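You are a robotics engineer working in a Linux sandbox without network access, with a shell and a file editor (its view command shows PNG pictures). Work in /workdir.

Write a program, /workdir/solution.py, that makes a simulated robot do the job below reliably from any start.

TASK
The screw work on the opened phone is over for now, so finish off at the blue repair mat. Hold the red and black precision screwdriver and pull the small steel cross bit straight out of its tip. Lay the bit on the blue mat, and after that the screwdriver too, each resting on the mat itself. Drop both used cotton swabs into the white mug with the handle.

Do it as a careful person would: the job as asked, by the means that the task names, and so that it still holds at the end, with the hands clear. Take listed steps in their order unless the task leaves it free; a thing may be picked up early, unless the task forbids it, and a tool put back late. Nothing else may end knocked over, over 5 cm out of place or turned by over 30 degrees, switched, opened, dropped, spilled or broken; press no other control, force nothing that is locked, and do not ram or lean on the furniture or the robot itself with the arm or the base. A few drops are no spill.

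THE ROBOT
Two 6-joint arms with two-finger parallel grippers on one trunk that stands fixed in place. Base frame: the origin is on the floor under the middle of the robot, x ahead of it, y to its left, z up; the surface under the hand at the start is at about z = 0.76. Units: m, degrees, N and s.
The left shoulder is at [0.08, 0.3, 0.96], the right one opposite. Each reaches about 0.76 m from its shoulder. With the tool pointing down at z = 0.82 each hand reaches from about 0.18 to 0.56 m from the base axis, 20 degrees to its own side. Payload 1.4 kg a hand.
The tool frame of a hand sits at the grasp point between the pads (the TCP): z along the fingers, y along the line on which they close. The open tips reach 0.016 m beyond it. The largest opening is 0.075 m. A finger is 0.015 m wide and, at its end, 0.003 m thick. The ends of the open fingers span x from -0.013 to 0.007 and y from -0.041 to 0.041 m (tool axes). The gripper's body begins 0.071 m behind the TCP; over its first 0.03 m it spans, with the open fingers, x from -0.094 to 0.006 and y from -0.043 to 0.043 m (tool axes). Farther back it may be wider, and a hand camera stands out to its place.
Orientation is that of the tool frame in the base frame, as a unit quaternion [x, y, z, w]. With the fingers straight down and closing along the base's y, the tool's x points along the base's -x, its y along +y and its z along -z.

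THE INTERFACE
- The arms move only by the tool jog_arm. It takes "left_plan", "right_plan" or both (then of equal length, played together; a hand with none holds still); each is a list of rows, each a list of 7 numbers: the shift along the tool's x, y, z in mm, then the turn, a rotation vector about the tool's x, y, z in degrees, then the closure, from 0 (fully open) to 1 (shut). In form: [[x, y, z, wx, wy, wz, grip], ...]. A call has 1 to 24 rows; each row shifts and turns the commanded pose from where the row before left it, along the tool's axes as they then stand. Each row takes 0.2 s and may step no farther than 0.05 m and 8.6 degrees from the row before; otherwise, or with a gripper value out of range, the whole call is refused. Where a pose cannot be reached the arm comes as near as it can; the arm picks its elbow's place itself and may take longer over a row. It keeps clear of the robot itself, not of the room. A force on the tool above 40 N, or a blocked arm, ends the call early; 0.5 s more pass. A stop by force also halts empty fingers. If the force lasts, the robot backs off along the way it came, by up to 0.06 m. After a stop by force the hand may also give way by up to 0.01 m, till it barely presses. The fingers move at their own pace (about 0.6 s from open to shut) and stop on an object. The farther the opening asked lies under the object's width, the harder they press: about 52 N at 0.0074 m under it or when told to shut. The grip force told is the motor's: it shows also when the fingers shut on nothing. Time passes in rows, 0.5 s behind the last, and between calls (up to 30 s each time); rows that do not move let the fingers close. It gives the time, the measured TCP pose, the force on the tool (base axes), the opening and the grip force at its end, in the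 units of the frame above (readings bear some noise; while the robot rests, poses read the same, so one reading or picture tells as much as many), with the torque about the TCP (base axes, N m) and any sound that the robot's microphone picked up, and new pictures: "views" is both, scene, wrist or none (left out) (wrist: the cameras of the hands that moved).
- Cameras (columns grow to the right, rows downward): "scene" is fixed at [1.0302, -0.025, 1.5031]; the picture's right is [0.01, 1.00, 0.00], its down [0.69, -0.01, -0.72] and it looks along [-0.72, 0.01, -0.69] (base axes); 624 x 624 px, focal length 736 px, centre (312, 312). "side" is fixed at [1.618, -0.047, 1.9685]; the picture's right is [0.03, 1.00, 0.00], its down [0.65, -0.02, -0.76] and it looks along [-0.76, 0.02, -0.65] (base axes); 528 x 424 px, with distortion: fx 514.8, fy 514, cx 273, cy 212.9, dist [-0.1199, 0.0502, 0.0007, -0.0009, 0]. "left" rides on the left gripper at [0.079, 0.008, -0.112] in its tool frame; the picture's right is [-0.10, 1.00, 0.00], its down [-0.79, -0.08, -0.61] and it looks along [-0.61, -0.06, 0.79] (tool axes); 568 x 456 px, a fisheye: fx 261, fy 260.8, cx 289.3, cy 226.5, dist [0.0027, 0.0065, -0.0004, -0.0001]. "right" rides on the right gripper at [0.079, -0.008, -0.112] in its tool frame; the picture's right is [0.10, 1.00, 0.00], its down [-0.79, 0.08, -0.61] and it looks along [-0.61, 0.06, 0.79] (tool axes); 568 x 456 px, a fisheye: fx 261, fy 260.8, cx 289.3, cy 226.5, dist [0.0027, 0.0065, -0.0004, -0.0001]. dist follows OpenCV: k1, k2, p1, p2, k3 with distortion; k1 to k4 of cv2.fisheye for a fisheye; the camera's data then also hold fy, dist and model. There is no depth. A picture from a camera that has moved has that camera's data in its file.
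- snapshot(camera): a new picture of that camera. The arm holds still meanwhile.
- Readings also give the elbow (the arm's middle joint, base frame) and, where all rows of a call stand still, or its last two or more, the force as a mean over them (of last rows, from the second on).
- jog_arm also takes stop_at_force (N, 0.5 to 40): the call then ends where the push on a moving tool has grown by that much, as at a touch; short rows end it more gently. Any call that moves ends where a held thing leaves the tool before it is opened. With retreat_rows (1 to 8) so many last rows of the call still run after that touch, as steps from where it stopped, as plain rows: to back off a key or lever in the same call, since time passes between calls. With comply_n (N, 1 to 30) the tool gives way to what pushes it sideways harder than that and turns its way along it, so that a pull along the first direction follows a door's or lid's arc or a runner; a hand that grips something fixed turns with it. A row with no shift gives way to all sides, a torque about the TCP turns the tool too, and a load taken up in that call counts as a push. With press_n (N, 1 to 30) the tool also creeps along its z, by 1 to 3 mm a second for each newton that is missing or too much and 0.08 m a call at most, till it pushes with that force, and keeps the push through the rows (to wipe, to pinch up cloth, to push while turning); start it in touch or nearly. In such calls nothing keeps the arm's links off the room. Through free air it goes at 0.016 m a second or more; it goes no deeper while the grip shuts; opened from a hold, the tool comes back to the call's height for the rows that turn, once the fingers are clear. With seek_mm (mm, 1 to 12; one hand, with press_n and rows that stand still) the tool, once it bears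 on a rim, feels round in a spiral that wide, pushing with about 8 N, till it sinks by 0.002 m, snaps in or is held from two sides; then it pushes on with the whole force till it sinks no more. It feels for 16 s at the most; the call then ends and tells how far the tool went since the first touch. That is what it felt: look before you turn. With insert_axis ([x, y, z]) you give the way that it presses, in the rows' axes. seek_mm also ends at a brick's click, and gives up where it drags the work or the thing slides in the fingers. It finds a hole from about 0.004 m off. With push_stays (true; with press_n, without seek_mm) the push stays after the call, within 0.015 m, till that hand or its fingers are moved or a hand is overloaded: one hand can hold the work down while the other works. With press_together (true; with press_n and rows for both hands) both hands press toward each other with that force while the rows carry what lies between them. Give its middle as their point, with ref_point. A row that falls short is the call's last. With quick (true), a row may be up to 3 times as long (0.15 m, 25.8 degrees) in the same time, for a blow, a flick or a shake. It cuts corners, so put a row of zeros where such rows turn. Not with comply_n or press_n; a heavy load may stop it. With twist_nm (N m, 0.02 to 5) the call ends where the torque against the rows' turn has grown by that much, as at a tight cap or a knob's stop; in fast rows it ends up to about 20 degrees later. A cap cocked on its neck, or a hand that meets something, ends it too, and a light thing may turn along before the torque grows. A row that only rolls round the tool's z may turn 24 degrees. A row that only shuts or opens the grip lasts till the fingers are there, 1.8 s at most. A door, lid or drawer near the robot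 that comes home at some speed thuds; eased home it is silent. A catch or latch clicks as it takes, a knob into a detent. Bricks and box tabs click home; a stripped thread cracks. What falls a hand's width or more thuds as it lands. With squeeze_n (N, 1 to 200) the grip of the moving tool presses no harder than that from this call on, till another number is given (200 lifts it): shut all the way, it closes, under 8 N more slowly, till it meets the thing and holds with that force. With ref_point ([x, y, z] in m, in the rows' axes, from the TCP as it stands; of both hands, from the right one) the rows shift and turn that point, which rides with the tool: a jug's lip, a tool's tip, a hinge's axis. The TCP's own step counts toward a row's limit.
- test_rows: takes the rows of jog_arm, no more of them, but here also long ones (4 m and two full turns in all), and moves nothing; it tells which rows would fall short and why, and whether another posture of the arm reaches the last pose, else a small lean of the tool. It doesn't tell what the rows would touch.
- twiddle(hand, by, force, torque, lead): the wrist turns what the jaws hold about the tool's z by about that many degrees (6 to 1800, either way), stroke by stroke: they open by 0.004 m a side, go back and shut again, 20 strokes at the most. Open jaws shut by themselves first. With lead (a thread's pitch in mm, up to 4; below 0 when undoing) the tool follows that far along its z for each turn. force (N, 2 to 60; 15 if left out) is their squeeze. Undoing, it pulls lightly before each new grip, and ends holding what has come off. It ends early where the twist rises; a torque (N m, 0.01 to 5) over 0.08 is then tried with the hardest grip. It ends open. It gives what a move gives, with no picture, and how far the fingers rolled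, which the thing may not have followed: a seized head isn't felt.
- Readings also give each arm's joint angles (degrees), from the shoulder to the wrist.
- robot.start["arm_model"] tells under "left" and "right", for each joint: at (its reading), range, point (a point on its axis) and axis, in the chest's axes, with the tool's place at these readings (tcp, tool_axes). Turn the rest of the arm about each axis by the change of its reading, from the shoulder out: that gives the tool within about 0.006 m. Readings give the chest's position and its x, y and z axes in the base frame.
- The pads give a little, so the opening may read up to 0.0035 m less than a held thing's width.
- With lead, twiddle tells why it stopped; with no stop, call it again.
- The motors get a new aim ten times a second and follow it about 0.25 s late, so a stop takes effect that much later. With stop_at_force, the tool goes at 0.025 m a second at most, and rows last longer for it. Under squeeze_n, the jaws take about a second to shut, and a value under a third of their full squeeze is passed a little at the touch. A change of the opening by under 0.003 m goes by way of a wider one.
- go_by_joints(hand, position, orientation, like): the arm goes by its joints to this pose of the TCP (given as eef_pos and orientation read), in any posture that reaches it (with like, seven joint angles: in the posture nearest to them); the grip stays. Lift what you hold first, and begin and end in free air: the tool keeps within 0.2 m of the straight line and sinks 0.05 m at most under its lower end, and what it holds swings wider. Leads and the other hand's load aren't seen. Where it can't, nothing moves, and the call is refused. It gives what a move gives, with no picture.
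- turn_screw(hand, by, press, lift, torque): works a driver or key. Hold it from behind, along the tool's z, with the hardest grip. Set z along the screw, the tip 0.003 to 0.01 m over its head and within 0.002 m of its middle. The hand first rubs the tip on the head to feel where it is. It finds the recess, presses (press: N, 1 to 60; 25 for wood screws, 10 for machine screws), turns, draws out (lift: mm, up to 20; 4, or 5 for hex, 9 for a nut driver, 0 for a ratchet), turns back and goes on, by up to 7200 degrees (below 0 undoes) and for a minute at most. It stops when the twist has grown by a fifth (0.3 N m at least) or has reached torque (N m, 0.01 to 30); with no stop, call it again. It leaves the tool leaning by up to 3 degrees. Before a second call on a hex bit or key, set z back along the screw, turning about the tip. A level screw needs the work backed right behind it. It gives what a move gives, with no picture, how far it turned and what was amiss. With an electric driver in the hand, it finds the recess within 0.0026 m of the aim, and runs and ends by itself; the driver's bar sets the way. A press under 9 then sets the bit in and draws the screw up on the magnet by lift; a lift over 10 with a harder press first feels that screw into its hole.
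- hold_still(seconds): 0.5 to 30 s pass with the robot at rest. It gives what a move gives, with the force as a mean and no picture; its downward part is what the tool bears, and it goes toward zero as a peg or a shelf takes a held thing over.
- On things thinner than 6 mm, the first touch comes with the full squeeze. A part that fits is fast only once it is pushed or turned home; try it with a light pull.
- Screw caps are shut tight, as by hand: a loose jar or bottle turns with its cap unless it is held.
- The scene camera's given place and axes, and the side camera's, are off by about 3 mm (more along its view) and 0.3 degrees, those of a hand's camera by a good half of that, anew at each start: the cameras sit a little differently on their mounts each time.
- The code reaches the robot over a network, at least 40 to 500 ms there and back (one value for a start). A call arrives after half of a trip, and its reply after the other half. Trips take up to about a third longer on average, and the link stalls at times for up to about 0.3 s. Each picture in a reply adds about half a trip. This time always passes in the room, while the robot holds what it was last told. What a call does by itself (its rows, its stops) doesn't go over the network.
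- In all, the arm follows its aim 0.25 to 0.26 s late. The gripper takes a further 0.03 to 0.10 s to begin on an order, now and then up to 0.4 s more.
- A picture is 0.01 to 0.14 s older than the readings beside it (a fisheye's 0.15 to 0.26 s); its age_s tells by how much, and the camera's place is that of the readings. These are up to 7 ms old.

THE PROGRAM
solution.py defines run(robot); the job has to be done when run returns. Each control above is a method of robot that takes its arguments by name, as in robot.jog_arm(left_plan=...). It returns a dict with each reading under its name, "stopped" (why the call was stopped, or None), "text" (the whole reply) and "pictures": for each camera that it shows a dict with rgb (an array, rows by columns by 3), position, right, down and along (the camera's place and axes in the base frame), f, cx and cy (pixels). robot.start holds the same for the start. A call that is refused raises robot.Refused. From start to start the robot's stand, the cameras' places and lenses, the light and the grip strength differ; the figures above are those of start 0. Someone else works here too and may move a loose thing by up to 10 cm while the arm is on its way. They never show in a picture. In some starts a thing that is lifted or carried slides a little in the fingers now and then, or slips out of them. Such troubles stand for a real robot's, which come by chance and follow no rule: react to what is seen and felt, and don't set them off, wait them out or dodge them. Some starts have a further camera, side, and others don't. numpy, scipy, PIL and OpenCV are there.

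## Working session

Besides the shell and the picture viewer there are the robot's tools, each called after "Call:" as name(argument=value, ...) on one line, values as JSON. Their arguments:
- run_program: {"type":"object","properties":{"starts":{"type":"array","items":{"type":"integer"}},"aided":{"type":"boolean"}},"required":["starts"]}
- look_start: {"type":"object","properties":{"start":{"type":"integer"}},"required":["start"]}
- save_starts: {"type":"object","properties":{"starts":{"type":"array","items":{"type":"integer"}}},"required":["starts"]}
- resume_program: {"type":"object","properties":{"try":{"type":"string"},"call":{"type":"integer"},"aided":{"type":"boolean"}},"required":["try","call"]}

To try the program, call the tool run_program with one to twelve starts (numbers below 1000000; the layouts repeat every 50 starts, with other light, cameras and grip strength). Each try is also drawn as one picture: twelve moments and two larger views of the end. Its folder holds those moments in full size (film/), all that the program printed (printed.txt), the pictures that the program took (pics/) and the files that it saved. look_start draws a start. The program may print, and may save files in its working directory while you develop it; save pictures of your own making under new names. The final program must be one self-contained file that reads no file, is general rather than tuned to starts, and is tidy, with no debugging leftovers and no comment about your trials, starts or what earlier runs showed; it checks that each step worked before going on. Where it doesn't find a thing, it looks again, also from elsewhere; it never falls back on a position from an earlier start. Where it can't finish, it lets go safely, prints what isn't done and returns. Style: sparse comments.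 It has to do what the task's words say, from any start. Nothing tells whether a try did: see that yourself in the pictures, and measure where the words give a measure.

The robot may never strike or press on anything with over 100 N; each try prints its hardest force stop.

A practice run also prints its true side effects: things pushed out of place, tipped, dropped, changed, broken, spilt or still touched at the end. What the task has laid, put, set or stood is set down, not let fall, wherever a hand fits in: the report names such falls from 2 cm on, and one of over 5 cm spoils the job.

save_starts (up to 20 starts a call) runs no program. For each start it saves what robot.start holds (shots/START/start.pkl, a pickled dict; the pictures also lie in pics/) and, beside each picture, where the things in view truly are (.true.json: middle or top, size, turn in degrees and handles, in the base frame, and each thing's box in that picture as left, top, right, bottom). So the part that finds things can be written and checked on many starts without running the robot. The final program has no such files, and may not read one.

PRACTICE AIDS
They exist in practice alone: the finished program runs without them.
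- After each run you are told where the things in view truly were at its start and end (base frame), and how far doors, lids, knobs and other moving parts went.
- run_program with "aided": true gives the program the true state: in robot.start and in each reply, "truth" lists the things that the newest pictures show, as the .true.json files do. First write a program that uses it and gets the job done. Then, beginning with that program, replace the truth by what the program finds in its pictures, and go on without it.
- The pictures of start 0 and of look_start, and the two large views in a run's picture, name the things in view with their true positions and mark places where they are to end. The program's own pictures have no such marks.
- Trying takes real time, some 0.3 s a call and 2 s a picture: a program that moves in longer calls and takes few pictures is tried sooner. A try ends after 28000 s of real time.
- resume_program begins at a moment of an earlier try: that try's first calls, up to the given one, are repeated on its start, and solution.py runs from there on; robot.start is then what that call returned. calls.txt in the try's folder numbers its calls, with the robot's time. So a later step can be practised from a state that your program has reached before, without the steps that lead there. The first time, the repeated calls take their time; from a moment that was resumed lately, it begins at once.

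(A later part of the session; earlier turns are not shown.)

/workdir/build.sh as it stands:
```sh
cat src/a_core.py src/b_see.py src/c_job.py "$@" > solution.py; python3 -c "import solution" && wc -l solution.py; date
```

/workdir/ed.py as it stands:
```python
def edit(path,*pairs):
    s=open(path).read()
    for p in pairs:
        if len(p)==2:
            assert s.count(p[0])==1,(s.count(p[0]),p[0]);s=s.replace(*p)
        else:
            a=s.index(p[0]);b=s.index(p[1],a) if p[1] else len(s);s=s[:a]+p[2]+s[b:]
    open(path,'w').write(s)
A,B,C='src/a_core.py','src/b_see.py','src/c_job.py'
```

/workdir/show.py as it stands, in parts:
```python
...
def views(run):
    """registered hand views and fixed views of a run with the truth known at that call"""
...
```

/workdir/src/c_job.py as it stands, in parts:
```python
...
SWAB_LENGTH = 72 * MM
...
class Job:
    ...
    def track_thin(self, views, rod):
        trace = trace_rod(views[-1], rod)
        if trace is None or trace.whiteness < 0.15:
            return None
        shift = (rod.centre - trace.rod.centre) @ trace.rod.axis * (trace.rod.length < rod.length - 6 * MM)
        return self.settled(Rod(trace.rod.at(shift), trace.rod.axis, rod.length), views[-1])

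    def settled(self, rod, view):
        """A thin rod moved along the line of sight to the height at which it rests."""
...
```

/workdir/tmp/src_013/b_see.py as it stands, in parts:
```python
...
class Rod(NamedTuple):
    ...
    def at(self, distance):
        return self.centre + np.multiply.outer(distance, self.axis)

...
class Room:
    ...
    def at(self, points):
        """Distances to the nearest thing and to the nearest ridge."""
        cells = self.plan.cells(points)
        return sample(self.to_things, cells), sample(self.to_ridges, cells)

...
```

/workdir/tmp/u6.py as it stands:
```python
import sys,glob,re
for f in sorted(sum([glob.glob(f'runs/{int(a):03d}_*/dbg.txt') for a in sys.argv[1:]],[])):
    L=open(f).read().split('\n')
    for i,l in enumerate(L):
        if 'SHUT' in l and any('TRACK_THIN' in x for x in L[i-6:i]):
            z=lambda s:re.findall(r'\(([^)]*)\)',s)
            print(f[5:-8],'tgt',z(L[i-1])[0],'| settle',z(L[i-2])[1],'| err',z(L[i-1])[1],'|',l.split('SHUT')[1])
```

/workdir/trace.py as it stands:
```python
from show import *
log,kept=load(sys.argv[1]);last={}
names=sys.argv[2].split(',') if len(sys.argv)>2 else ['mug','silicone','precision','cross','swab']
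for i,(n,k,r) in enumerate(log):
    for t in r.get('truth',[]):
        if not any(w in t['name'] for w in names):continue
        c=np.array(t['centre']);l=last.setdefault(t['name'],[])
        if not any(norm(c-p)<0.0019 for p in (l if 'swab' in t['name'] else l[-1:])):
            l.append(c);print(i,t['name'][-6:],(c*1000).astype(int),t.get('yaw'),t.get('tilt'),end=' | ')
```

Call:
resume_program(try="013_start24", call=112, aided=true)

```text
start 24: the program ran to its end; ended at 482 s after 120 calls; force stops 1, the hardest at 40 N; side effects: none; picture: runs/014_start24/film.png
truly, at the start (base frame, m): precision screwdriver middle [0.277, -0.166, 0.772], turned 10.0 degrees; silicone repair mat middle [0.418, 0.078, 0.763], turned -90.0 degrees; used cotton swab middle [0.459, 0.087, 0.765], turned -69.0 degrees; mug middle [0.658, 0.054, 0.808], turned -90.0 degrees; used cotton swab middle [0.42, 0.149, 0.765], turned 147.0 degrees; pry pick middle [0.36, 0.398, 0.855], turned -80.0 degrees; wrapper scrap middle [0.439, -0.35, 0.791], turned -131.0 degrees; cracker middle [0.421, -0.365, 0.789], turned -133.0 degrees; cracker middle [0.42, -0.362, 0.784], turned -129.0 degrees; cracker middle [0.42, -0.36, 0.78], turned -131.0 degrees; foam pad case lid middle [0.378, 0.395, 0.851], turned to -0.0 degrees (shut 0.0, open 170.0); cracker middle [0.419, -0.357, 0.775], turned -134.0 degrees; plastic spacer frame middle [0.395, 0.388, 0.857], turned -100.0 degrees; cracker middle [0.419, -0.355, 0.771], turned -131.0 degrees; black foam pad middle [0.378, 0.395, 0.837], turned -109.0 degrees; foam pad case middle [0.378, 0.395, 0.84], turned -109.0 degrees
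truly, at the end (base frame, m): precision screwdriver middle [0.277, -0.166, 0.772], turned 10.0 degrees; silicone repair mat middle [0.418, 0.078, 0.763], turned -90.0 degrees; mug middle [0.658, 0.054, 0.808], turned -90.0 degrees; used cotton swab middle [0.671, 0.065, 0.801], turned 165.0 degrees; pry pick middle [0.36, 0.398, 0.855], turned -80.0 degrees; plastic spacer frame middle [0.395, 0.388, 0.857], turned -100.0 degrees; foam pad case lid middle [0.378, 0.395, 0.851], turned to -0.0 degrees (shut 0.0, open 170.0); pry pick case lid middle [0.382, 0.411, 0.873], turned to -0.0 degrees (shut 0.0, open 170.0); pry pick case middle [0.382, 0.411, 0.862], turned -109.0 degrees; black foam pad middle [0.378, 0.395, 0.837], turned -109.0 degrees; foam pad case middle [0.378, 0.395, 0.84], turned -109.0 degrees; pry pick middle [0.365, 0.437, 0.855], turned 60.0 degrees; multimeter box lid middle [0.348, 0.439, 0.83], turned to -0.0 degrees (shut 0.0, open 150.0); thin black cable middle [0.323, -0.25, 0.763]; screwdriver swivel cap middle [0.28, -0.233, 0.769], turned to -0.1 degrees (shut 0.0, open 360.0); star bit middle [0.378, 0.23, 0.765], turned 117.0 degrees
truly, parts that move: foam pad case lid turns from 0 (shut) to 170 (open) degrees: -0 at the start, -0 to -0 on the way, -0 at the end; pry pick case lid turns from 0 (shut) to 170 (open) degrees: -0 at the start, -0 to -0 on the way, -0 at the end; tweezer leaf turns from 3 (shut) to 0 (open) degrees: 3.2 at the start, 3.2 to 3.2 on the way, 3.2 at the end; screwdriver swivel cap turns from 0 (shut) to 360 (open) degrees: 0 at the start, -0.1 to 0 on the way, -0.1 at the end; multimeter box lid turns from 0 (shut) to 150 (open) degrees: -0 at the start, -0 to -0 on the way, -0 at the end; battery plug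 turns from 0 (shut) to 80 (open) degrees: -0 at the start, -0 to -0 on the way, -0 at the end; new battery plug turns from 0 (shut) to 80 (open) degrees: 80 at the start, 80 to 80 on the way, 80 at the end
drop_swabs: a swab is not to be seen
drop_swabs: a swab is not to be seen
drop_swabs: a swab is not to be seen
False 1
```

```bash
cd /workdir && grep -E "SHUT|FAIL|NOTE|TESTSLIP|FIND_SWAB|DROP_SWAB|TAKE " runs/014_start24/dbg.txt | cut -c1-150 | head; python3 tmp/u6.py 14; python3 trace.py 14:24 swab
```

```text
[15] FIND_SWAB Rod((89.4 37.8 8.3) h160 s0 L50)
[27] SHUT left 0.001 59.8
[27] TAKE Rod((103.3 32.1 8.3) h159 s0 L50) held Rod((3.9 -0.0 16.5) h0 s-20 L50)
[40] DROP_SWAB None
[61] FIND_SWAB None
[61] FAIL drop_swabs a swab is not to be seen
[85] FIND_SWAB None
[85] FAIL drop_swabs a swab is not to be seen
[109] FIND_SWAB None
[109] FAIL drop_swabs a swab is not to be seen
014_start24 tgt 100.0 33.4 23.0 | settle -1.0 -1.1 -1.0 | err 1.0 0.6 0.4 |  left 0.001 59.8
0 n swab [664  61 798] -20.0 54 | 0 n swab [522 110 767] 159.0 25 | 27 n swab [523 112 768] 160.0 5 | 28 n swab [534 109 793] 160.0 13 | 29 n swab [501 118 784] 160.0 13 | 30 n swab [503 119 817] 160.0 14 | 31 n swab [509 115 920] 160.0 23 | 34 n swab [665  67 932] 160.0 68 | 37 n swab [663  65 878] 159.0 68 | 40 n swab [671  65 801] 165.0 63 | 
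```

```bash
cd /workdir && cat > tmp/e23.py <<'EOF'
import sys;sys.path[:0]=['.']
from ed import *
edit(C,("""        return self.settled(Rod(trace.rod.at(shift), trace.rod.axis, rod.length), views[-1])
""","""        length = np.clip(trace.rod.length, rod.length, SWAB_LENGTH)
        return self.settled(Rod(trace.rod.at(shift), trace.rod.axis, length), views[-1])
"""))
EOF
python3 tmp/e23.py; sh build.sh dev/logwrap.py
```

```text
1436 solution.py
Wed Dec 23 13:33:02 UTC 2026
```

Call:
run_program(starts=[40,41,42,43,44,45,46,47,48,49,27,33], aided=true)

```text
start 40: the program ran to its end; ended at 256 s after 140 calls; force stops 0; side effects: none; picture: runs/015_start40/film.png
truly, at the start (base frame, m): precision screwdriver middle [0.277, -0.166, 0.772], turned 10.0 degrees; silicone repair mat middle [0.418, 0.078, 0.763], turned -90.0 degrees; used cotton swab middle [0.459, 0.087, 0.765], turned -69.0 degrees; mug middle [0.658, 0.054, 0.808], turned -90.0 degrees; used cotton swab middle [0.42, 0.149, 0.765], turned 147.0 degrees; plastic spacer frame middle [0.395, 0.388, 0.857], turned -100.0 degrees; foam pad case lid middle [0.378, 0.395, 0.851], turned to -0.0 degrees (shut 0.0, open 170.0); pry pick middle [0.36, 0.398, 0.855], turned -80.0 degrees; black foam pad middle [0.378, 0.395, 0.837], turned -109.0 degrees; foam pad case middle [0.378, 0.395, 0.84], turned -109.0 degrees; pry pick case lid middle [0.382, 0.411, 0.873], turned to -0.0 degrees (shut 0.0, open 170.0); wrapper scrap middle [0.439, -0.35, 0.791], turned -131.0 degrees; cracker middle [0.421, -0.365, 0.789], turned -133.0 degrees; pry pick case middle [0.382, 0.411, 0.862], turned -109.0 degrees; cracker middle [0.42, -0.362, 0.784], turned -129.0 degrees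; cracker middle [0.42, -0.36, 0.78], turned -131.0 degrees
truly, at the end (base frame, m): precision screwdriver middle [0.397, -0.074, 0.771], turned 95.0 degrees; silicone repair mat middle [0.418, 0.078, 0.763], turned -90.0 degrees; used cotton swab middle [0.667, 0.06, 0.8], turned -22.0 degrees; mug middle [0.658, 0.054, 0.808], turned -90.0 degrees; used cotton swab middle [0.662, 0.064, 0.8], turned 158.0 degrees; plastic spacer frame middle [0.395, 0.388, 0.857], turned -100.0 degrees; pry pick case lid middle [0.382, 0.411, 0.873], turned to -0.0 degrees (shut 0.0, open 170.0); foam pad case lid middle [0.378, 0.395, 0.851], turned to -0.0 degrees (shut 0.0, open 170.0); pry pick middle [0.36, 0.398, 0.855], turned -80.0 degrees; pry pick case middle [0.382, 0.411, 0.862], turned -109.0 degrees; black foam pad middle [0.378, 0.395, 0.837], turned -109.0 degrees; foam pad case middle [0.378, 0.395, 0.84], turned -109.0 degrees; wrapper scrap middle [0.439, -0.35, 0.791], turned -131.0 degrees; pry pick middle [0.412, 0.439, 0.855], turned -10.0 degrees; pry pick middle [0.365, 0.437, 0.855], turned 60.0 degrees; cracker middle [0.421, -0.365, 0.789], turned -133.0 degrees
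truly, parts that move: foam pad case lid turns from 0 (shut) to 170 (open) degrees: -0 at the start, -0 to -0 on the way, -0 at the end; pry pick case lid turns from 0 (shut) to 170 (open) degrees: -0 at the start, -0 to -0 on the way, -0 at the end; tweezer leaf turns from 3 (shut) to 0 (open) degrees: 3.2 at the start, 3.2 to 3.2 on the way, 3.2 at the end; screwdriver swivel cap turns from 0 (shut) to 360 (open) degrees: 0 at the start, 0 to 0.7 on the way, 0.4 at the end; battery plug turns from 0 (shut) to 80 (open) degrees: -0 at the start, -0 to -0 on the way, -0 at the end; new battery plug turns from 0 (shut) to 80 (open) degrees: 80 at the start, 80 to 80 on the way, 80 at the end; multimeter box lid turns from 0 (shut) to 150 (open) degrees: -0 at the start, -0 to -0 on the way, -0 at the end
The job is done.

start 41: the program ran to its end; ended at 233 s after 155 calls; force stops 0; side effects: none; picture: runs/015_start41/film.png
truly, at the start (base frame, m): precision screwdriver middle [0.277, -0.166, 0.772], turned 10.0 degrees; silicone repair mat middle [0.418, 0.078, 0.763], turned -90.0 degrees; used cotton swab middle [0.459, 0.087, 0.765], turned -69.0 degrees; mug middle [0.658, 0.054, 0.808], turned -90.0 degrees; used cotton swab middle [0.42, 0.149, 0.765], turned 147.0 degrees; pry pick middle [0.36, 0.398, 0.855], turned -80.0 degrees; wrapper scrap middle [0.439, -0.35, 0.791], turned -131.0 degrees; cracker middle [0.421, -0.365, 0.789], turned -133.0 degrees; cracker middle [0.42, -0.362, 0.784], turned -129.0 degrees; foam pad case lid middle [0.378, 0.395, 0.851], turned to -0.0 degrees (shut 0.0, open 170.0); cracker middle [0.42, -0.36, 0.78], turned -131.0 degrees; cracker middle [0.419, -0.357, 0.775], turned -134.0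 degrees; plastic spacer frame middle [0.395, 0.388, 0.857], turned -100.0 degrees; black foam pad middle [0.378, 0.395, 0.837], turned -109.0 degrees; foam pad case middle [0.378, 0.395, 0.84], turned -109.0 degrees; cracker middle [0.419, -0.355, 0.771], turned -131.0 degrees
truly, at the end (base frame, m): precision screwdriver middle [0.392, -0.075, 0.771], turned 89.0 degrees; silicone repair mat middle [0.418, 0.078, 0.763], turned -90.0 degrees; used cotton swab middle [0.671, 0.061, 0.801], turned -20.0 degrees; mug middle [0.658, 0.054, 0.808], turned -90.0 degrees; used cotton swab middle [0.665, 0.063, 0.802], turned 158.0 degrees; pry pick middle [0.36, 0.398, 0.855], turned -80.0 degrees; foam pad case lid middle [0.378, 0.395, 0.851], turned to -0.0 degrees (shut 0.0, open 170.0); plastic spacer frame middle [0.395, 0.388, 0.857], turned -100.0 degrees; pry pick case lid middle [0.382, 0.411, 0.873], turned to -0.0 degrees (shut 0.0, open 170.0); pry pick case middle [0.382, 0.411, 0.862], turned -109.0 degrees; black foam pad middle [0.378, 0.395, 0.837], turned -109.0 degrees; foam pad case middle [0.378, 0.395, 0.84], turned -109.0 degrees; wrapper scrap middle [0.439, -0.35, 0.791], turned -131.0 degrees; pry pick middle [0.365, 0.437, 0.855], turned 60.0 degrees; cracker middle [0.421, -0.365, 0.789], turned -133.0 degrees; cracker middle [0.42, -0.362, 0.784], turned -129.0 degrees
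truly, parts that move: foam pad case lid turns from 0 (shut) to 170 (open) degrees: -0 at the start, -0 to -0 on the way, -0 at the end; pry pick case lid turns from 0 (shut) to 170 (open) degrees: -0 at the start, -0 to -0 on the way, -0 at the end; tweezer leaf turns from 3 (shut) to 0 (open) degrees: 3.2 at the start, 3.2 to 3.2 on the way, 3.2 at the end; screwdriver swivel cap turns from 0 (shut) to 360 (open) degrees: 0 at the start, 0 to 1.2 on the way, 1.2 at the end; battery plug turns from 0 (shut) to 80 (open) degrees: -0 at the start, -0 to -0 on the way, -0 at the end; new battery plug turns from 0 (shut) to 80 (open) degrees: 80 at the start, 80 to 80 on the way, 80 at the end; multimeter box lid turns from 0 (shut) to 150 (open) degrees: -0 at the start, -0 to -0 on the way, -0 at the end
drop_swabs: the fingers did not get it alone
The job is done.

start 42: the program ran to its end; ended at 240 s after 139 calls; force stops 0; side effects: none; picture: runs/015_start42/film.png
truly, at the start (base frame, m): precision screwdriver middle [0.277, -0.166, 0.772], turned 10.0 degrees; silicone repair mat middle [0.418, 0.078, 0.763], turned -90.0 degrees; used cotton swab middle [0.459, 0.087, 0.765], turned -69.0 degrees; mug middle [0.658, 0.054, 0.808], turned -90.0 degrees; used cotton swab middle [0.42, 0.149, 0.765], turned 147.0 degrees; pry pick middle [0.36, 0.398, 0.855], turned -80.0 degrees; wrapper scrap middle [0.439, -0.35, 0.791], turned -131.0 degrees; cracker middle [0.421, -0.365, 0.789], turned -133.0 degrees; cracker middle [0.42, -0.362, 0.784], turned -129.0 degrees; cracker middle [0.42, -0.36, 0.78], turned -131.0 degrees; foam pad case lid middle [0.378, 0.395, 0.851], turned to -0.0 degrees (shut 0.0, open 170.0); cracker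 middle [0.419, -0.357, 0.775], turned -134.0 degrees; plastic spacer frame middle [0.395, 0.388, 0.857], turned -100.0 degrees; cracker middle [0.419, -0.355, 0.771], turned -131.0 degrees; black foam pad middle [0.378, 0.395, 0.837], turned -109.0 degrees; foam pad case middle [0.378, 0.395, 0.84], turned -109.0 degrees
truly, at the end (base frame, m): precision screwdriver middle [0.395, -0.077, 0.771], turned 94.0 degrees; silicone repair mat middle [0.418, 0.078, 0.763], turned -90.0 degrees; used cotton swab middle [0.668, 0.061, 0.8], turned -24.0 degrees; mug middle [0.658, 0.054, 0.808], turned -90.0 degrees; used cotton swab middle [0.665, 0.068, 0.797], turned 158.0 degrees; pry pick middle [0.36, 0.398, 0.855], turned -80.0 degrees; foam pad case lid middle [0.378, 0.395, 0.851], turned to -0.0 degrees (shut 0.0, open 170.0); pry pick case lid middle [0.382, 0.411, 0.873], turned to -0.0 degrees (shut 0.0, open 170.0); plastic spacer frame middle [0.395, 0.388, 0.857], turned -100.0 degrees; pry pick case middle [0.382, 0.411, 0.862], turned -109.0 degrees; black foam pad middle [0.378, 0.395, 0.837], turned -109.0 degrees; foam pad case middle [0.378, 0.395, 0.84], turned -109.0 degrees; wrapper scrap middle [0.439, -0.35, 0.791], turned -131.0 degrees; pry pick middle [0.365, 0.437, 0.855], turned 60.0 degrees; cracker middle [0.421, -0.365, 0.789], turned -133.0 degrees; cracker middle [0.42, -0.362, 0.784], turned -129.0 degrees
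truly, parts that move: foam pad case lid turns from 0 (shut) to 170 (open) degrees: -0 at the start, -0 to -0 on the way, -0 at the end; pry pick case lid turns from 0 (shut) to 170 (open) degrees: -0 at the start, -0 to -0 on the way, -0 at the end; tweezer leaf turns from 3 (shut) to 0 (open) degrees: 3.2 at the start, 3.2 to 3.2 on the way, 3.2 at the end; screwdriver swivel cap turns from 0 (shut) to 360 (open) degrees: 0 at the start, -7 to 0 on the way, -0.9 at the end; battery plug turns from 0 (shut) to 80 (open) degrees: -0 at the start, -0 to -0 on the way, -0 at the end; new battery plug turns from 0 (shut) to 80 (open) degrees: 80 at the start, 80 to 80 on the way, 80 at the end; multimeter box lid turns from 0 (shut) to 150 (open) degrees: -0 at the start, -0 to -0 on the way, -0 at the end
The job is done.

start 43: the program ran to its end; ended at 205 s after 141 calls; force stops 0; side effects: none; picture: runs/015_start43/film.png
truly, at the start (base frame, m): precision screwdriver middle [0.277, -0.166, 0.772], turned 10.0 degrees; silicone repair mat middle [0.418, 0.078, 0.763], turned -90.0 degrees; used cotton swab middle [0.459, 0.087, 0.765], turned -69.0 degrees; mug middle [0.658, 0.054, 0.808], turned -90.0 degrees; used cotton swab middle [0.42, 0.149, 0.765], turned 147.0 degrees; pry pick middle [0.36, 0.398, 0.855], turned -80.0 degrees; wrapper scrap middle [0.439, -0.35, 0.791], turned -131.0 degrees; cracker middle [0.421, -0.365, 0.789], turned -133.0 degrees; cracker middle [0.42, -0.362, 0.784], turned -129.0 degrees; cracker middle [0.42, -0.36, 0.78], turned -131.0 degrees; cracker middle [0.419, -0.357, 0.775], turned -134.0 degrees; foam pad case lid middle [0.378, 0.395, 0.851], turned to -0.0 degrees (shut 0.0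, open 170.0); cracker middle [0.419, -0.355, 0.771], turned -131.0 degrees; plastic spacer frame middle [0.395, 0.388, 0.857], turned -100.0 degrees; black foam pad middle [0.378, 0.395, 0.837], turned -109.0 degrees; foam pad case middle [0.378, 0.395, 0.84], turned -109.0 degrees
truly, at the end (base frame, m): precision screwdriver middle [0.398, -0.068, 0.771], turned 102.0 degrees; silicone repair mat middle [0.418, 0.078, 0.763], turned -90.0 degrees; mug middle [0.658, 0.054, 0.808], turned -90.0 degrees; pry pick middle [0.36, 0.398, 0.855], turned -80.0 degrees; foam pad case lid middle [0.378, 0.395, 0.851], turned to -0.0 degrees (shut 0.0, open 170.0); plastic spacer frame middle [0.395, 0.388, 0.857], turned -100.0 degrees; pry pick case lid middle [0.382, 0.411, 0.873], turned to -0.0 degrees (shut 0.0, open 170.0); pry pick case middle [0.382, 0.411, 0.862], turned -109.0 degrees; black foam pad middle [0.378, 0.395, 0.837], turned -109.0 degrees; foam pad case middle [0.378, 0.395, 0.84], turned -109.0 degrees; wrapper scrap middle [0.439, -0.35, 0.791], turned -131.0 degrees; cracker middle [0.421, -0.365, 0.789], turned -133.0 degrees; pry pick middle [0.365, 0.437, 0.855], turned 60.0 degrees; cracker middle [0.42, -0.362, 0.784], turned -129.0 degrees; cracker middle [0.42, -0.36, 0.78], turned -131.0 degrees; cracker middle [0.419, -0.357, 0.775], turned -134.0 degrees
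truly, parts that move: foam pad case lid turns from 0 (shut) to 170 (open) degrees: -0 at the start, -0 to -0 on the way, -0 at the end; pry pick case lid turns from 0 (shut) to 170 (open) degrees: -0 at the start, -0 to -0 on the way, -0 at the end; tweezer leaf turns from 3 (shut) to 0 (open) degrees: 3.2 at the start, 3.2 to 3.2 on the way, 3.2 at the end; screwdriver swivel cap turns from 0 (shut) to 360 (open) degrees: 0 at the start, -1.7 to 0 on the way, -0.4 at the end; battery plug turns from 0 (shut) to 80 (open) degrees: -0 at the start, -0 to -0 on the way, -0 at the end; new battery plug turns from 0 (shut) to 80 (open) degrees: 80 at the start, 80 to 80 on the way, 80 at the end; multimeter box lid turns from 0 (shut) to 150 (open) degrees: -0 at the start, -0 to -0 on the way, -0 at the end
The job is done.

start 44: the program ran to its end; ended at 238 s after 161 calls; force stops 0; side effects: none; picture: runs/015_start44/film.png
truly, at the start (base frame, m): precision screwdriver middle [0.277, -0.166, 0.772], turned 10.0 degrees; silicone repair mat middle [0.418, 0.078, 0.763], turned -90.0 degrees; used cotton swab middle [0.459, 0.087, 0.765], turned -69.0 degrees; mug middle [0.658, 0.054, 0.808], turned -90.0 degrees; used cotton swab middle [0.42, 0.149, 0.765], turned 147.0 degrees; pry pick middle [0.36, 0.398, 0.855], turned -80.0 degrees; wrapper scrap middle [0.439, -0.35, 0.791], turned -131.0 degrees; cracker middle [0.421, -0.365, 0.789], turned -133.0 degrees; cracker middle [0.42, -0.362, 0.784], turned -129.0 degrees; cracker middle [0.42, -0.36, 0.78], turned -131.0 degrees; foam pad case lid middle [0.378, 0.395, 0.851], turned to -0.0 degrees (shut 0.0, open 170.0); cracker middle [0.419, -0.357, 0.775], turned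 -134.0 degrees; plastic spacer frame middle [0.395, 0.388, 0.857], turned -100.0 degrees; cracker middle [0.419, -0.355, 0.771], turned -131.0 degrees; black foam pad middle [0.378, 0.395, 0.837], turned -109.0 degrees; foam pad case middle [0.378, 0.395, 0.84], turned -109.0 degrees
truly, at the end (base frame, m): precision screwdriver middle [0.391, -0.078, 0.771], turned 90.0 degrees; silicone repair mat middle [0.418, 0.078, 0.763], turned -90.0 degrees; used cotton swab middle [0.668, 0.058, 0.8], turned -21.0 degrees; mug middle [0.658, 0.054, 0.808], turned -90.0 degrees; used cotton swab middle [0.666, 0.065, 0.799], turned 161.0 degrees; pry pick middle [0.36, 0.398, 0.855], turned -80.0 degrees; foam pad case lid middle [0.378, 0.395, 0.851], turned to -0.0 degrees (shut 0.0, open 170.0); plastic spacer frame middle [0.395, 0.388, 0.857], turned -100.0 degrees; pry pick case lid middle [0.382, 0.411, 0.873], turned to -0.0 degrees (shut 0.0, open 170.0); pry pick case middle [0.382, 0.411, 0.862], turned -109.0 degrees; black foam pad middle [0.378, 0.395, 0.837], turned -109.0 degrees; foam pad case middle [0.378, 0.395, 0.84], turned -109.0 degrees; wrapper scrap middle [0.439, -0.35, 0.791], turned -131.0 degrees; cracker middle [0.421, -0.365, 0.789], turned -133.0 degrees; cracker middle [0.42, -0.362, 0.784], turned -129.0 degrees; pry pick middle [0.365, 0.437, 0.855], turned 60.0 degrees
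truly, parts that move: foam pad case lid turns from 0 (shut) to 170 (open) degrees: -0 at the start, -0 to -0 on the way, -0 at the end; pry pick case lid turns from 0 (shut) to 170 (open) degrees: -0 at the start, -0 to -0 on the way, -0 at the end; tweezer leaf turns from 3 (shut) to 0 (open) degrees: 3.2 at the start, 3.2 to 3.2 on the way, 3.2 at the end; screwdriver swivel cap turns from 0 (shut) to 360 (open) degrees: 0 at the start, -3.6 to 0.2 on the way, 0.2 at the end; battery plug turns from 0 (shut) to 80 (open) degrees: -0 at the start, -0 to -0 on the way, -0 at the end; new battery plug turns from 0 (shut) to 80 (open) degrees: 80 at the start, 80 to 80 on the way, 80 at the end; multimeter box lid turns from 0 (shut) to 150 (open) degrees: -0 at the start, -0 to -0 on the way, -0 at the end
drop_swabs: the fingers did not get it alone
The job is done.

start 45: the program ran to its end; ended at 217 s after 143 calls; force stops 0; side effects: none; picture: runs/015_start45/film.png
truly, at the start (base frame, m): precision screwdriver middle [0.277, -0.166, 0.772], turned 10.0 degrees; silicone repair mat middle [0.418, 0.078, 0.763], turned -90.0 degrees; used cotton swab middle [0.459, 0.087, 0.765], turned -69.0 degrees; mug middle [0.658, 0.054, 0.808], turned -90.0 degrees; used cotton swab middle [0.42, 0.149, 0.765], turned 147.0 degrees; pry pick middle [0.36, 0.398, 0.855], turned -80.0 degrees; wrapper scrap middle [0.439, -0.35, 0.791], turned -131.0 degrees; cracker middle [0.421, -0.365, 0.789], turned -133.0 degrees; cracker middle [0.42, -0.362, 0.784], turned -129.0 degrees; cracker middle [0.42, -0.36, 0.78], turned -131.0 degrees; foam pad case lid middle [0.378, 0.395, 0.851], turned to -0.0 degrees (shut 0.0, open 170.0);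 cracker middle [0.419, -0.357, 0.775], turned -134.0 degrees; cracker middle [0.419, -0.355, 0.771], turned -131.0 degrees; plastic spacer frame middle [0.395, 0.388, 0.857], turned -100.0 degrees; black foam pad middle [0.378, 0.395, 0.837], turned -109.0 degrees; foam pad case middle [0.378, 0.395, 0.84], turned -109.0 degrees
truly, at the end (base frame, m): precision screwdriver middle [0.397, -0.076, 0.771], turned 96.0 degrees; silicone repair mat middle [0.418, 0.078, 0.763], turned -90.0 degrees; used cotton swab middle [0.667, 0.06, 0.8], turned -28.0 degrees; mug middle [0.658, 0.054, 0.808], turned -90.0 degrees; used cotton swab middle [0.668, 0.07, 0.799], turned 159.0 degrees; pry pick middle [0.36, 0.398, 0.855], turned -80.0 degrees; foam pad case lid middle [0.378, 0.395, 0.851], turned to -0.0 degrees (shut 0.0, open 170.0); pry pick case lid middle [0.382, 0.411, 0.873], turned to -0.0 degrees (shut 0.0, open 170.0); plastic spacer frame middle [0.395, 0.388, 0.857], turned -100.0 degrees; pry pick case middle [0.382, 0.411, 0.862], turned -109.0 degrees; black foam pad middle [0.378, 0.395, 0.837], turned -109.0 degrees; foam pad case middle [0.378, 0.395, 0.84], turned -109.0 degrees; pry pick middle [0.365, 0.437, 0.855], turned 60.0 degrees; wrapper scrap middle [0.439, -0.35, 0.791], turned -131.0 degrees; cracker middle [0.421, -0.365, 0.789], turned -133.0 degrees; multimeter box lid middle [0.348, 0.439, 0.83], turned to -0.0 degrees (shut 0.0, open 150.0)
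truly, parts that move: foam pad case lid turns from 0 (shut) to 170 (open) degrees: -0 at the start, -0 to -0 on the way, -0 at the end; pry pick case lid turns from 0 (shut) to 170 (open) degrees: -0 at the start, -0 to -0 on the way, -0 at the end; tweezer leaf turns from 3 (shut) to 0 (open) degrees: 3.2 at the start, 3.2 to 3.2 on the way, 3.2 at the end; screwdriver swivel cap turns from 0 (shut) to 360 (open) degrees: 0 at the start, 0 to 1.2 on the way, 1.1 at the end; battery plug turns from 0 (shut) to 80 (open) degrees: -0 at the start, -0 to -0 on the way, -0 at the end; new battery plug turns from 0 (shut) to 80 (open) degrees: 80 at the start, 80 to 80 on the way, 80 at the end; multimeter box lid turns from 0 (shut) to 150 (open) degrees: -0 at the start, -0 to -0 on the way, -0 at the end
The job is done.

start 46: the program ran to its end; ended at 215 s after 138 calls; force stops 0; side effects: none; picture: runs/015_start46/film.png
truly, at the start (base frame, m): precision screwdriver middle [0.277, -0.166, 0.772], turned 10.0 degrees; silicone repair mat middle [0.418, 0.078, 0.763], turned -90.0 degrees; used cotton swab middle [0.459, 0.087, 0.765], turned -69.0 degrees; mug middle [0.658, 0.054, 0.808], turned -90.0 degrees; used cotton swab middle [0.42, 0.149, 0.765], turned 147.0 degrees; pry pick middle [0.36, 0.398, 0.855], turned -80.0 degrees; wrapper scrap middle [0.439, -0.35, 0.791], turned -131.0 degrees; cracker middle [0.421, -0.365, 0.789], turned -133.0 degrees; cracker middle [0.42, -0.362, 0.784], turned -129.0 degrees; cracker middle [0.42, -0.36, 0.78], turned -131.0 degrees; foam pad case lid middle [0.378, 0.395, 0.851], turned to -0.0 degrees (shut 0.0, open 170.0); cracker middle [0.419, -0.357, 0.775], turned -134.0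 degrees; plastic spacer frame middle [0.395, 0.388, 0.857], turned -100.0 degrees; cracker middle [0.419, -0.355, 0.771], turned -131.0 degrees; black foam pad middle [0.378, 0.395, 0.837], turned -109.0 degrees; foam pad case middle [0.378, 0.395, 0.84], turned -109.0 degrees
truly, at the end (base frame, m): precision screwdriver middle [0.396, -0.076, 0.771], turned 95.0 degrees; silicone repair mat middle [0.418, 0.078, 0.763], turned -90.0 degrees; used cotton swab middle [0.669, 0.067, 0.799], turned -22.0 degrees; mug middle [0.658, 0.054, 0.808], turned -90.0 degrees; used cotton swab middle [0.663, 0.07, 0.8], turned 157.0 degrees; pry pick middle [0.36, 0.398, 0.855], turned -80.0 degrees; foam pad case lid middle [0.378, 0.395, 0.851], turned to -0.0 degrees (shut 0.0, open 170.0); plastic spacer frame middle [0.395, 0.388, 0.857], turned -100.0 degrees; pry pick case lid middle [0.382, 0.411, 0.873], turned to -0.0 degrees (shut 0.0, open 170.0); pry pick case middle [0.382, 0.411, 0.862], turned -109.0 degrees; black foam pad middle [0.378, 0.395, 0.837], turned -109.0 degrees; foam pad case middle [0.378, 0.395, 0.84], turned -109.0 degrees; wrapper scrap middle [0.439, -0.35, 0.791], turned -131.0 degrees; cracker middle [0.421, -0.365, 0.789], turned -133.0 degrees; cracker middle [0.42, -0.362, 0.784], turned -129.0 degrees; cracker middle [0.42, -0.36, 0.78], turned -131.0 degrees
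truly, parts that move: foam pad case lid turns from 0 (shut) to 170 (open) degrees: -0 at the start, -0 to -0 on the way, -0 at the end; pry pick case lid turns from 0 (shut) to 170 (open) degrees: -0 at the start, -0 to -0 on the way, -0 at the end; tweezer leaf turns from 3 (shut) to 0 (open) degrees: 3.2 at the start, 3.2 to 3.2 on the way, 3.2 at the end; screwdriver swivel cap turns from 0 (shut) to 360 (open) degrees: 0 at the start, -1.4 to 0.7 on the way, -1.2 at the end; battery plug turns from 0 (shut) to 80 (open) degrees: -0 at the start, -0 to -0 on the way, -0 at the end; new battery plug turns from 0 (shut) to 80 (open) degrees: 80 at the start, 80 to 80 on the way, 80 at the end; multimeter box lid turns from 0 (shut) to 150 (open) degrees: -0 at the start, -0 to -0 on the way, -0 at the end
The job is done.

start 47: the program ran to its end; ended at 299 s after 154 calls; force stops 0; side effects: none; picture: runs/015_start47/film.png
truly, at the start (base frame, m): precision screwdriver middle [0.277, -0.166, 0.772], turned 10.0 degrees; silicone repair mat middle [0.418, 0.078, 0.763], turned -90.0 degrees; used cotton swab middle [0.459, 0.087, 0.765], turned -69.0 degrees; mug middle [0.658, 0.054, 0.808], turned -90.0 degrees; used cotton swab middle [0.42, 0.149, 0.765], turned 147.0 degrees; pry pick middle [0.36, 0.398, 0.855], turned -80.0 degrees; wrapper scrap middle [0.439, -0.35, 0.791], turned -131.0 degrees; cracker middle [0.421, -0.365, 0.789], turned -133.0 degrees; cracker middle [0.42, -0.362, 0.784], turned -129.0 degrees; cracker middle [0.42, -0.36, 0.78], turned -131.0 degrees; cracker middle [0.419, -0.357, 0.775], turned -134.0 degrees; foam pad case lid middle [0.378, 0.395, 0.851], turned to -0.0 degrees (shut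 0.0, open 170.0); cracker middle [0.419, -0.355, 0.771], turned -131.0 degrees; plastic spacer frame middle [0.395, 0.388, 0.857], turned -100.0 degrees; black foam pad middle [0.378, 0.395, 0.837], turned -109.0 degrees; foam pad case middle [0.378, 0.395, 0.84], turned -109.0 degrees
truly, at the end (base frame, m): precision screwdriver middle [0.397, -0.07, 0.771], turned 103.0 degrees; silicone repair mat middle [0.417, 0.077, 0.763], turned -90.0 degrees; used cotton swab middle [0.668, 0.06, 0.8], turned -24.0 degrees; mug middle [0.658, 0.054, 0.808], turned -90.0 degrees; used cotton swab middle [0.665, 0.058, 0.801], turned 163.0 degrees; pry pick middle [0.36, 0.398, 0.855], turned -80.0 degrees; plastic spacer frame middle [0.395, 0.388, 0.857], turned -100.0 degrees; foam pad case lid middle [0.378, 0.395, 0.851], turned to -0.0 degrees (shut 0.0, open 170.0); pry pick case lid middle [0.382, 0.411, 0.873], turned to -0.0 degrees (shut 0.0, open 170.0); black foam pad middle [0.378, 0.395, 0.837], turned -109.0 degrees; pry pick case middle [0.382, 0.411, 0.862], turned -109.0 degrees; foam pad case middle [0.378, 0.395, 0.84], turned -109.0 degrees; wrapper scrap middle [0.439, -0.35, 0.791], turned -131.0 degrees; cracker middle [0.421, -0.365, 0.789], turned -133.0 degrees; cracker middle [0.42, -0.362, 0.784], turned -129.0 degrees; cracker middle [0.42, -0.36, 0.78], turned -131.0 degrees
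truly, parts that move: foam pad case lid turns from 0 (shut) to 170 (open) degrees: -0 at the start, -0 to -0 on the way, -0 at the end; pry pick case lid turns from 0 (shut) to 170 (open) degrees: -0 at the start, -0 to -0 on the way, -0 at the end; tweezer leaf turns from 3 (shut) to 0 (open) degrees: 3.2 at the start, 3.2 to 3.2 on the way, 3.2 at the end; screwdriver swivel cap turns from 0 (shut) to 360 (open) degrees: 0 at the start, -4.7 to 0 on the way, -0.5 at the end; battery plug turns from 0 (shut) to 80 (open) degrees: -0 at the start, -0 to -0 on the way, -0 at the end; new battery plug turns from 0 (shut) to 80 (open) degrees: 80 at the start, 80 to 80 on the way, 80 at the end; multimeter box lid turns from 0 (shut) to 150 (open) degrees: -0 at the start, -0 to -0 on the way, -0 at the end
drop_swabs: the fingers did not get it alone
The job is done.

start 48: the program ran to its end; ended at 216 s after 142 calls; force stops 1, the hardest at 40 N; side effects: none; picture: runs/015_start48/film.png
truly, at the start (base frame, m): precision screwdriver middle [0.277, -0.166, 0.772], turned 10.0 degrees; silicone repair mat middle [0.418, 0.078, 0.763], turned -90.0 degrees; used cotton swab middle [0.459, 0.087, 0.765], turned -69.0 degrees; mug middle [0.658, 0.054, 0.808], turned -90.0 degrees; used cotton swab middle [0.42, 0.149, 0.765], turned 147.0 degrees; pry pick middle [0.36, 0.398, 0.855], turned -80.0 degrees; wrapper scrap middle [0.439, -0.35, 0.791], turned -131.0 degrees; cracker middle [0.421, -0.365, 0.789], turned -133.0 degrees; cracker middle [0.42, -0.362, 0.784], turned -129.0 degrees; cracker middle [0.42, -0.36, 0.78], turned -131.0 degrees; foam pad case lid middle [0.378, 0.395, 0.851], turned to -0.0 degrees (shut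 0.0, open 170.0); cracker middle [0.419, -0.357, 0.775], turned -134.0 degrees; plastic spacer frame middle [0.395, 0.388, 0.857], turned -100.0 degrees; cracker middle [0.419, -0.355, 0.771], turned -131.0 degrees; black foam pad middle [0.378, 0.395, 0.837], turned -109.0 degrees; foam pad case middle [0.378, 0.395, 0.84], turned -109.0 degrees
truly, at the end (base frame, m): precision screwdriver middle [0.397, -0.07, 0.771], turned 101.0 degrees; silicone repair mat middle [0.418, 0.078, 0.763], turned -90.0 degrees; used cotton swab middle [0.672, 0.068, 0.801], turned -22.0 degrees; mug middle [0.658, 0.054, 0.808], turned -90.0 degrees; used cotton swab middle [0.668, 0.074, 0.798], turned 163.0 degrees; pry pick middle [0.36, 0.398, 0.855], turned -80.0 degrees; pry pick case lid middle [0.382, 0.411, 0.873], turned to -0.0 degrees (shut 0.0, open 170.0); foam pad case lid middle [0.378, 0.395, 0.851], turned to -0.0 degrees (shut 0.0, open 170.0); plastic spacer frame middle [0.395, 0.388, 0.857], turned -100.0 degrees; pry pick case middle [0.382, 0.411, 0.862], turned -109.0 degrees; black foam pad middle [0.378, 0.395, 0.837], turned -109.0 degrees; foam pad case middle [0.378, 0.395, 0.84], turned -109.0 degrees; pry pick middle [0.365, 0.437, 0.855], turned 60.0 degrees; wrapper scrap middle [0.439, -0.35, 0.791], turned -131.0 degrees; multimeter box lid middle [0.348, 0.439, 0.83], turned to -0.0 degrees (shut 0.0, open 150.0); cracker middle [0.421, -0.365, 0.789], turned -133.0 degrees
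truly, parts that move: foam pad case lid turns from 0 (shut) to 170 (open) degrees: -0 at the start, -0 to -0 on the way, -0 at the end; pry pick case lid turns from 0 (shut) to 170 (open) degrees: -0 at the start, -0 to -0 on the way, -0 at the end; multimeter box lid turns from 0 (shut) to 150 (open) degrees: -0 at the start, -0 to -0 on the way, -0 at the end; tweezer leaf turns from 3 (shut) to 0 (open) degrees: 3.2 at the start, 3.2 to 3.2 on the way, 3.2 at the end; screwdriver swivel cap turns from 0 (shut) to 360 (open) degrees: 0 at the start, -0.2 to 0.1 on the way, 0.1 at the end; battery plug turns from 0 (shut) to 80 (open) degrees: -0 at the start, -0 to -0 on the way, -0 at the end; new battery plug turns from 0 (shut) to 80 (open) degrees: 80 at the start, 80 to 80 on the way, 80 at the end
drop_swabs: stopped in row 2 (left hand): the force on the tool passed its limit at 40 N (the readings are from after the stop); the commanded pose is now the measured one
The job is done.

start 49: the program ran to its end; ended at 235 s after 138 calls; force stops 0; side effects: none; picture: runs/015_start49/film.png
truly, at the start (base frame, m): precision screwdriver middle [0.277, -0.166, 0.772], turned 10.0 degrees; silicone repair mat middle [0.418, 0.078, 0.763], turned -90.0 degrees; used cotton swab middle [0.459, 0.087, 0.765], turned -69.0 degrees; mug middle [0.658, 0.054, 0.808], turned -90.0 degrees; used cotton swab middle [0.42, 0.149, 0.765], turned 147.0 degrees; wrapper scrap middle [0.439, -0.35, 0.791], turned -131.0 degrees; pry pick middle [0.36, 0.398, 0.855], turned -80.0 degrees; cracker middle [0.421, -0.365, 0.789], turned -133.0 degrees; cracker middle [0.42, -0.362, 0.784], turned -129.0 degrees; cracker middle [0.42, -0.36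, 0.78], turned -131.0 degrees; cracker middle [0.419, -0.357, 0.775], turned -134.0 degrees; foam pad case lid middle [0.378, 0.395, 0.851], turned to -0.0 degrees (shut 0.0, open 170.0); cracker middle [0.419, -0.355, 0.771], turned -131.0 degrees; plastic spacer frame middle [0.395, 0.388, 0.857], turned -100.0 degrees; black foam pad middle [0.378, 0.395, 0.837], turned -109.0 degrees; cracker middle [0.418, -0.352, 0.766], turned -131.0 degrees
truly, at the end (base frame, m): precision screwdriver middle [0.392, -0.077, 0.771], turned 89.0 degrees; silicone repair mat middle [0.418, 0.078, 0.763], turned -90.0 degrees; used cotton swab middle [0.669, 0.059, 0.801], turned -21.0 degrees; mug middle [0.658, 0.054, 0.808], turned -90.0 degrees; used cotton swab middle [0.659, 0.059, 0.798], turned 151.0 degrees; pry pick middle [0.36, 0.398, 0.855], turned -80.0 degrees; foam pad case lid middle [0.378, 0.395, 0.851], turned to -0.0 degrees (shut 0.0, open 170.0); plastic spacer frame middle [0.395, 0.388, 0.857], turned -100.0 degrees; pry pick case lid middle [0.382, 0.411, 0.873], turned to -0.0 degrees (shut 0.0, open 170.0); wrapper scrap middle [0.439, -0.35, 0.791], turned -131.0 degrees; cracker middle [0.421, -0.365, 0.789], turned -133.0 degrees; cracker middle [0.42, -0.362, 0.784], turned -129.0 degrees; black foam pad middle [0.378, 0.395, 0.837], turned -109.0 degrees; pry pick case middle [0.382, 0.411, 0.862], turned -109.0 degrees; foam pad case middle [0.378, 0.395, 0.84], turned -109.0 degrees; cracker middle [0.42, -0.36, 0.78], turned -131.0 degrees
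truly, parts that move: foam pad case lid turns from 0 (shut) to 170 (open) degrees: -0 at the start, -0 to -0 on the way, -0 at the end; pry pick case lid turns from 0 (shut) to 170 (open) degrees: -0 at the start, -0 to -0 on the way, -0 at the end; tweezer leaf turns from 3 (shut) to 0 (open) degrees: 3.2 at the start, 3.2 to 3.2 on the way, 3.2 at the end; screwdriver swivel cap turns from 0 (shut) to 360 (open) degrees: 0 at the start, -0.1 to 0 on the way, 0 at the end; battery plug turns from 0 (shut) to 80 (open) degrees: -0 at the start, -0 to -0 on the way, -0 at the end; new battery plug turns from 0 (shut) to 80 (open) degrees: 80 at the start, 80 to 80 on the way, 80 at the end; multimeter box lid turns from 0 (shut) to 150 (open) degrees: -0 at the start, -0 to -0 on the way, -0 at the end
The job is done.

start 27: the program ran to its end; ended at 213 s after 137 calls; force stops 0; side effects: none; picture: runs/015_start27/film.png
truly, at the start (base frame, m): precision screwdriver middle [0.227, -0.166, 0.772], turned 10.0 degrees; silicone repair mat middle [0.368, 0.078, 0.763], turned -90.0 degrees; used cotton swab middle [0.409, 0.087, 0.765], turned -69.0 degrees; mug middle [0.608, 0.054, 0.808], turned -90.0 degrees; used cotton swab middle [0.37, 0.149, 0.765], turned 147.0 degrees; plastic spacer frame middle [0.345, 0.388, 0.857], turned -100.0 degrees; wrapper scrap middle [0.389, -0.35, 0.791], turned -131.0 degrees; cracker middle [0.371, -0.365, 0.789], turned -133.0 degrees; cracker middle [0.37, -0.362, 0.784], turned -129.0 degrees; foam pad case lid middle [0.328, 0.395, 0.851], turned to -0.0 degrees (shut 0.0, open 170.0); cracker middle [0.37, -0.36, 0.78], turned -131.0 degrees; cracker middle [0.369, -0.357, 0.775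], turned -134.0 degrees; scouring pad middle [0.449, 0.295, 0.77]; black foam pad middle [0.328, 0.395, 0.837], turned -109.0 degrees; foam pad case middle [0.328, 0.395, 0.84], turned -109.0 degrees; solder paste box middle [0.437, 0.401, 0.815], turned -81.0 degrees
truly, at the end (base frame, m): precision screwdriver middle [0.344, -0.075, 0.771], turned 87.0 degrees; silicone repair mat middle [0.368, 0.078, 0.763], turned -90.0 degrees; mug middle [0.608, 0.054, 0.808], turned -90.0 degrees; used cotton swab middle [0.607, 0.07, 0.798], turned 157.0 degrees; plastic spacer frame middle [0.345, 0.388, 0.857], turned -100.0 degrees; pry pick case lid middle [0.332, 0.411, 0.873], turned to -0.0 degrees (shut 0.0, open 170.0); foam pad case lid middle [0.328, 0.395, 0.851], turned to -0.0 degrees (shut 0.0, open 170.0); pry pick case middle [0.332, 0.411, 0.862], turned -109.0 degrees; black foam pad middle [0.328, 0.395, 0.837], turned -109.0 degrees; foam pad case middle [0.328, 0.395, 0.84], turned -109.0 degrees; pry pick middle [0.31, 0.398, 0.855], turned -80.0 degrees; wrapper scrap middle [0.389, -0.35, 0.791], turned -131.0 degrees; pry pick middle [0.362, 0.439, 0.855], turned -10.0 degrees; solder paste box middle [0.437, 0.401, 0.815], turned -81.0 degrees; cracker middle [0.371, -0.365, 0.789], turned -133.0 degrees; cracker middle [0.37, -0.362, 0.784], turned -129.0 degrees
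truly, parts that move: foam pad case lid turns from 0 (shut) to 170 (open) degrees: -0 at the start, -0 to -0 on the way, -0 at the end; pry pick case lid turns from 0 (shut) to 170 (open) degrees: -0 at the start, -0 to -0 on the way, -0 at the end; tweezer leaf turns from 3 (shut) to 0 (open) degrees: 3.2 at the start, 3.2 to 3.2 on the way, 3.2 at the end; screwdriver swivel cap turns from 0 (shut) to 360 (open) degrees: 0 at the start, 0 to 1.6 on the way, 0.2 at the end; battery plug turns from 0 (shut) to 80 (open) degrees: -0 at the start, -0 to -0 on the way, -0 at the end; new battery plug turns from 0 (shut) to 80 (open) degrees: 80 at the start, 80 to 80 on the way, 80 at the end
The job is done.

start 33: the program ran to its end; ended at 271 s after 169 calls; force stops 0; side effects: none; picture: runs/015_start33/film.png
truly, at the start (base frame, m): precision screwdriver middle [0.227, -0.216, 0.772], turned 10.0 degrees; silicone repair mat middle [0.368, 0.028, 0.763], turned -90.0 degrees; used cotton swab middle [0.409, 0.037, 0.765], turned -69.0 degrees; mug middle [0.608, 0.004, 0.808], turned -90.0 degrees; used cotton swab middle [0.37, 0.099, 0.765], turned 147.0 degrees; plastic spacer frame middle [0.345, 0.338, 0.857], turned -100.0 degrees; foam pad case lid middle [0.328, 0.345, 0.851], turned to -0.0 degrees (shut 0.0, open 170.0); pry pick case lid middle [0.332, 0.361, 0.873], turned to -0.0 degrees (shut 0.0, open 170.0); pry pick case middle [0.332, 0.361, 0.862], turned -109.0 degrees; solder paste box middle [0.437, 0.351, 0.815], turned -81.0 degrees; black foam pad middle [0.328, 0.345, 0.837], turned -109.0 degrees; foam pad case middle [0.328, 0.345, 0.84], turned -109.0 degrees; pry pick middle [0.362, 0.389, 0.855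], turned -10.0 degrees; pry pick middle [0.31, 0.348, 0.855], turned -80.0 degrees; pry pick middle [0.315, 0.387, 0.855], turned 60.0 degrees; black extension lead middle [0.401, -0.278, 0.765]
truly, at the end (base frame, m): precision screwdriver middle [0.349, -0.119, 0.771], turned 96.0 degrees; silicone repair mat middle [0.368, 0.028, 0.763], turned -90.0 degrees; mug middle [0.608, 0.004, 0.808], turned -90.0 degrees; used cotton swab middle [0.609, 0.013, 0.799], turned 152.0 degrees; plastic spacer frame middle [0.345, 0.338, 0.857], turned -100.0 degrees; pry pick case lid middle [0.332, 0.361, 0.873], turned to -0.0 degrees (shut 0.0, open 170.0); foam pad case lid middle [0.328, 0.345, 0.851], turned to -0.0 degrees (shut 0.0, open 170.0); pry pick case middle [0.332, 0.361, 0.862], turned -109.0 degrees; pry pick middle [0.362, 0.389, 0.855], turned -10.0 degrees; black foam pad middle [0.328, 0.345, 0.837], turned -109.0 degrees; foam pad case middle [0.328, 0.345, 0.84], turned -109.0 degrees; pry pick middle [0.31, 0.348, 0.855], turned -80.0 degrees; solder paste box middle [0.437, 0.351, 0.815], turned -81.0 degrees; pry pick middle [0.315, 0.387, 0.855], turned 60.0 degrees; tool case lid middle [0.455, 0.39, 0.801], turned to -0.0 degrees (shut 0.0, open 110.0); multimeter box lid middle [0.298, 0.389, 0.83], turned to -0.0 degrees (shut 0.0, open 150.0)
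truly, parts that move: foam pad case lid turns from 0 (shut) to 170 (open) degrees: -0 at the start, -0 to -0 on the way, -0 at the end; pry pick case lid turns from 0 (shut) to 170 (open) degrees: -0 at the start, -0 to -0 on the way, -0 at the end; tool case lid turns from 0 (shut) to 110 (open) degrees: -0 at the start, -0 to -0 on the way, -0 at the end; tweezer leaf turns from 3 (shut) to 0 (open) degrees: 3.2 at the start, 3.2 to 3.2 on the way, 3.2 at the end; screwdriver swivel cap turns from 0 (shut) to 360 (open) degrees: 0 at the start, 0 to 10.5 on the way, 1.1 at the end; battery plug turns from 0 (shut) to 80 (open) degrees: -0 at the start, -0 to -0 on the way, -0 at the end; new battery plug turns from 0 (shut) to 80 (open) degrees: 80 at the start, 80 to 80 on the way, 80 at the end; multimeter box lid turns from 0 (shut) to 150 (open) degrees: -0 at the start, -0 to -0 on the way, -0 at the end
pull_bit: stopped in row 7 (right hand): the held thing left the tool; the commanded pose is now the measured one
The job is done.
```

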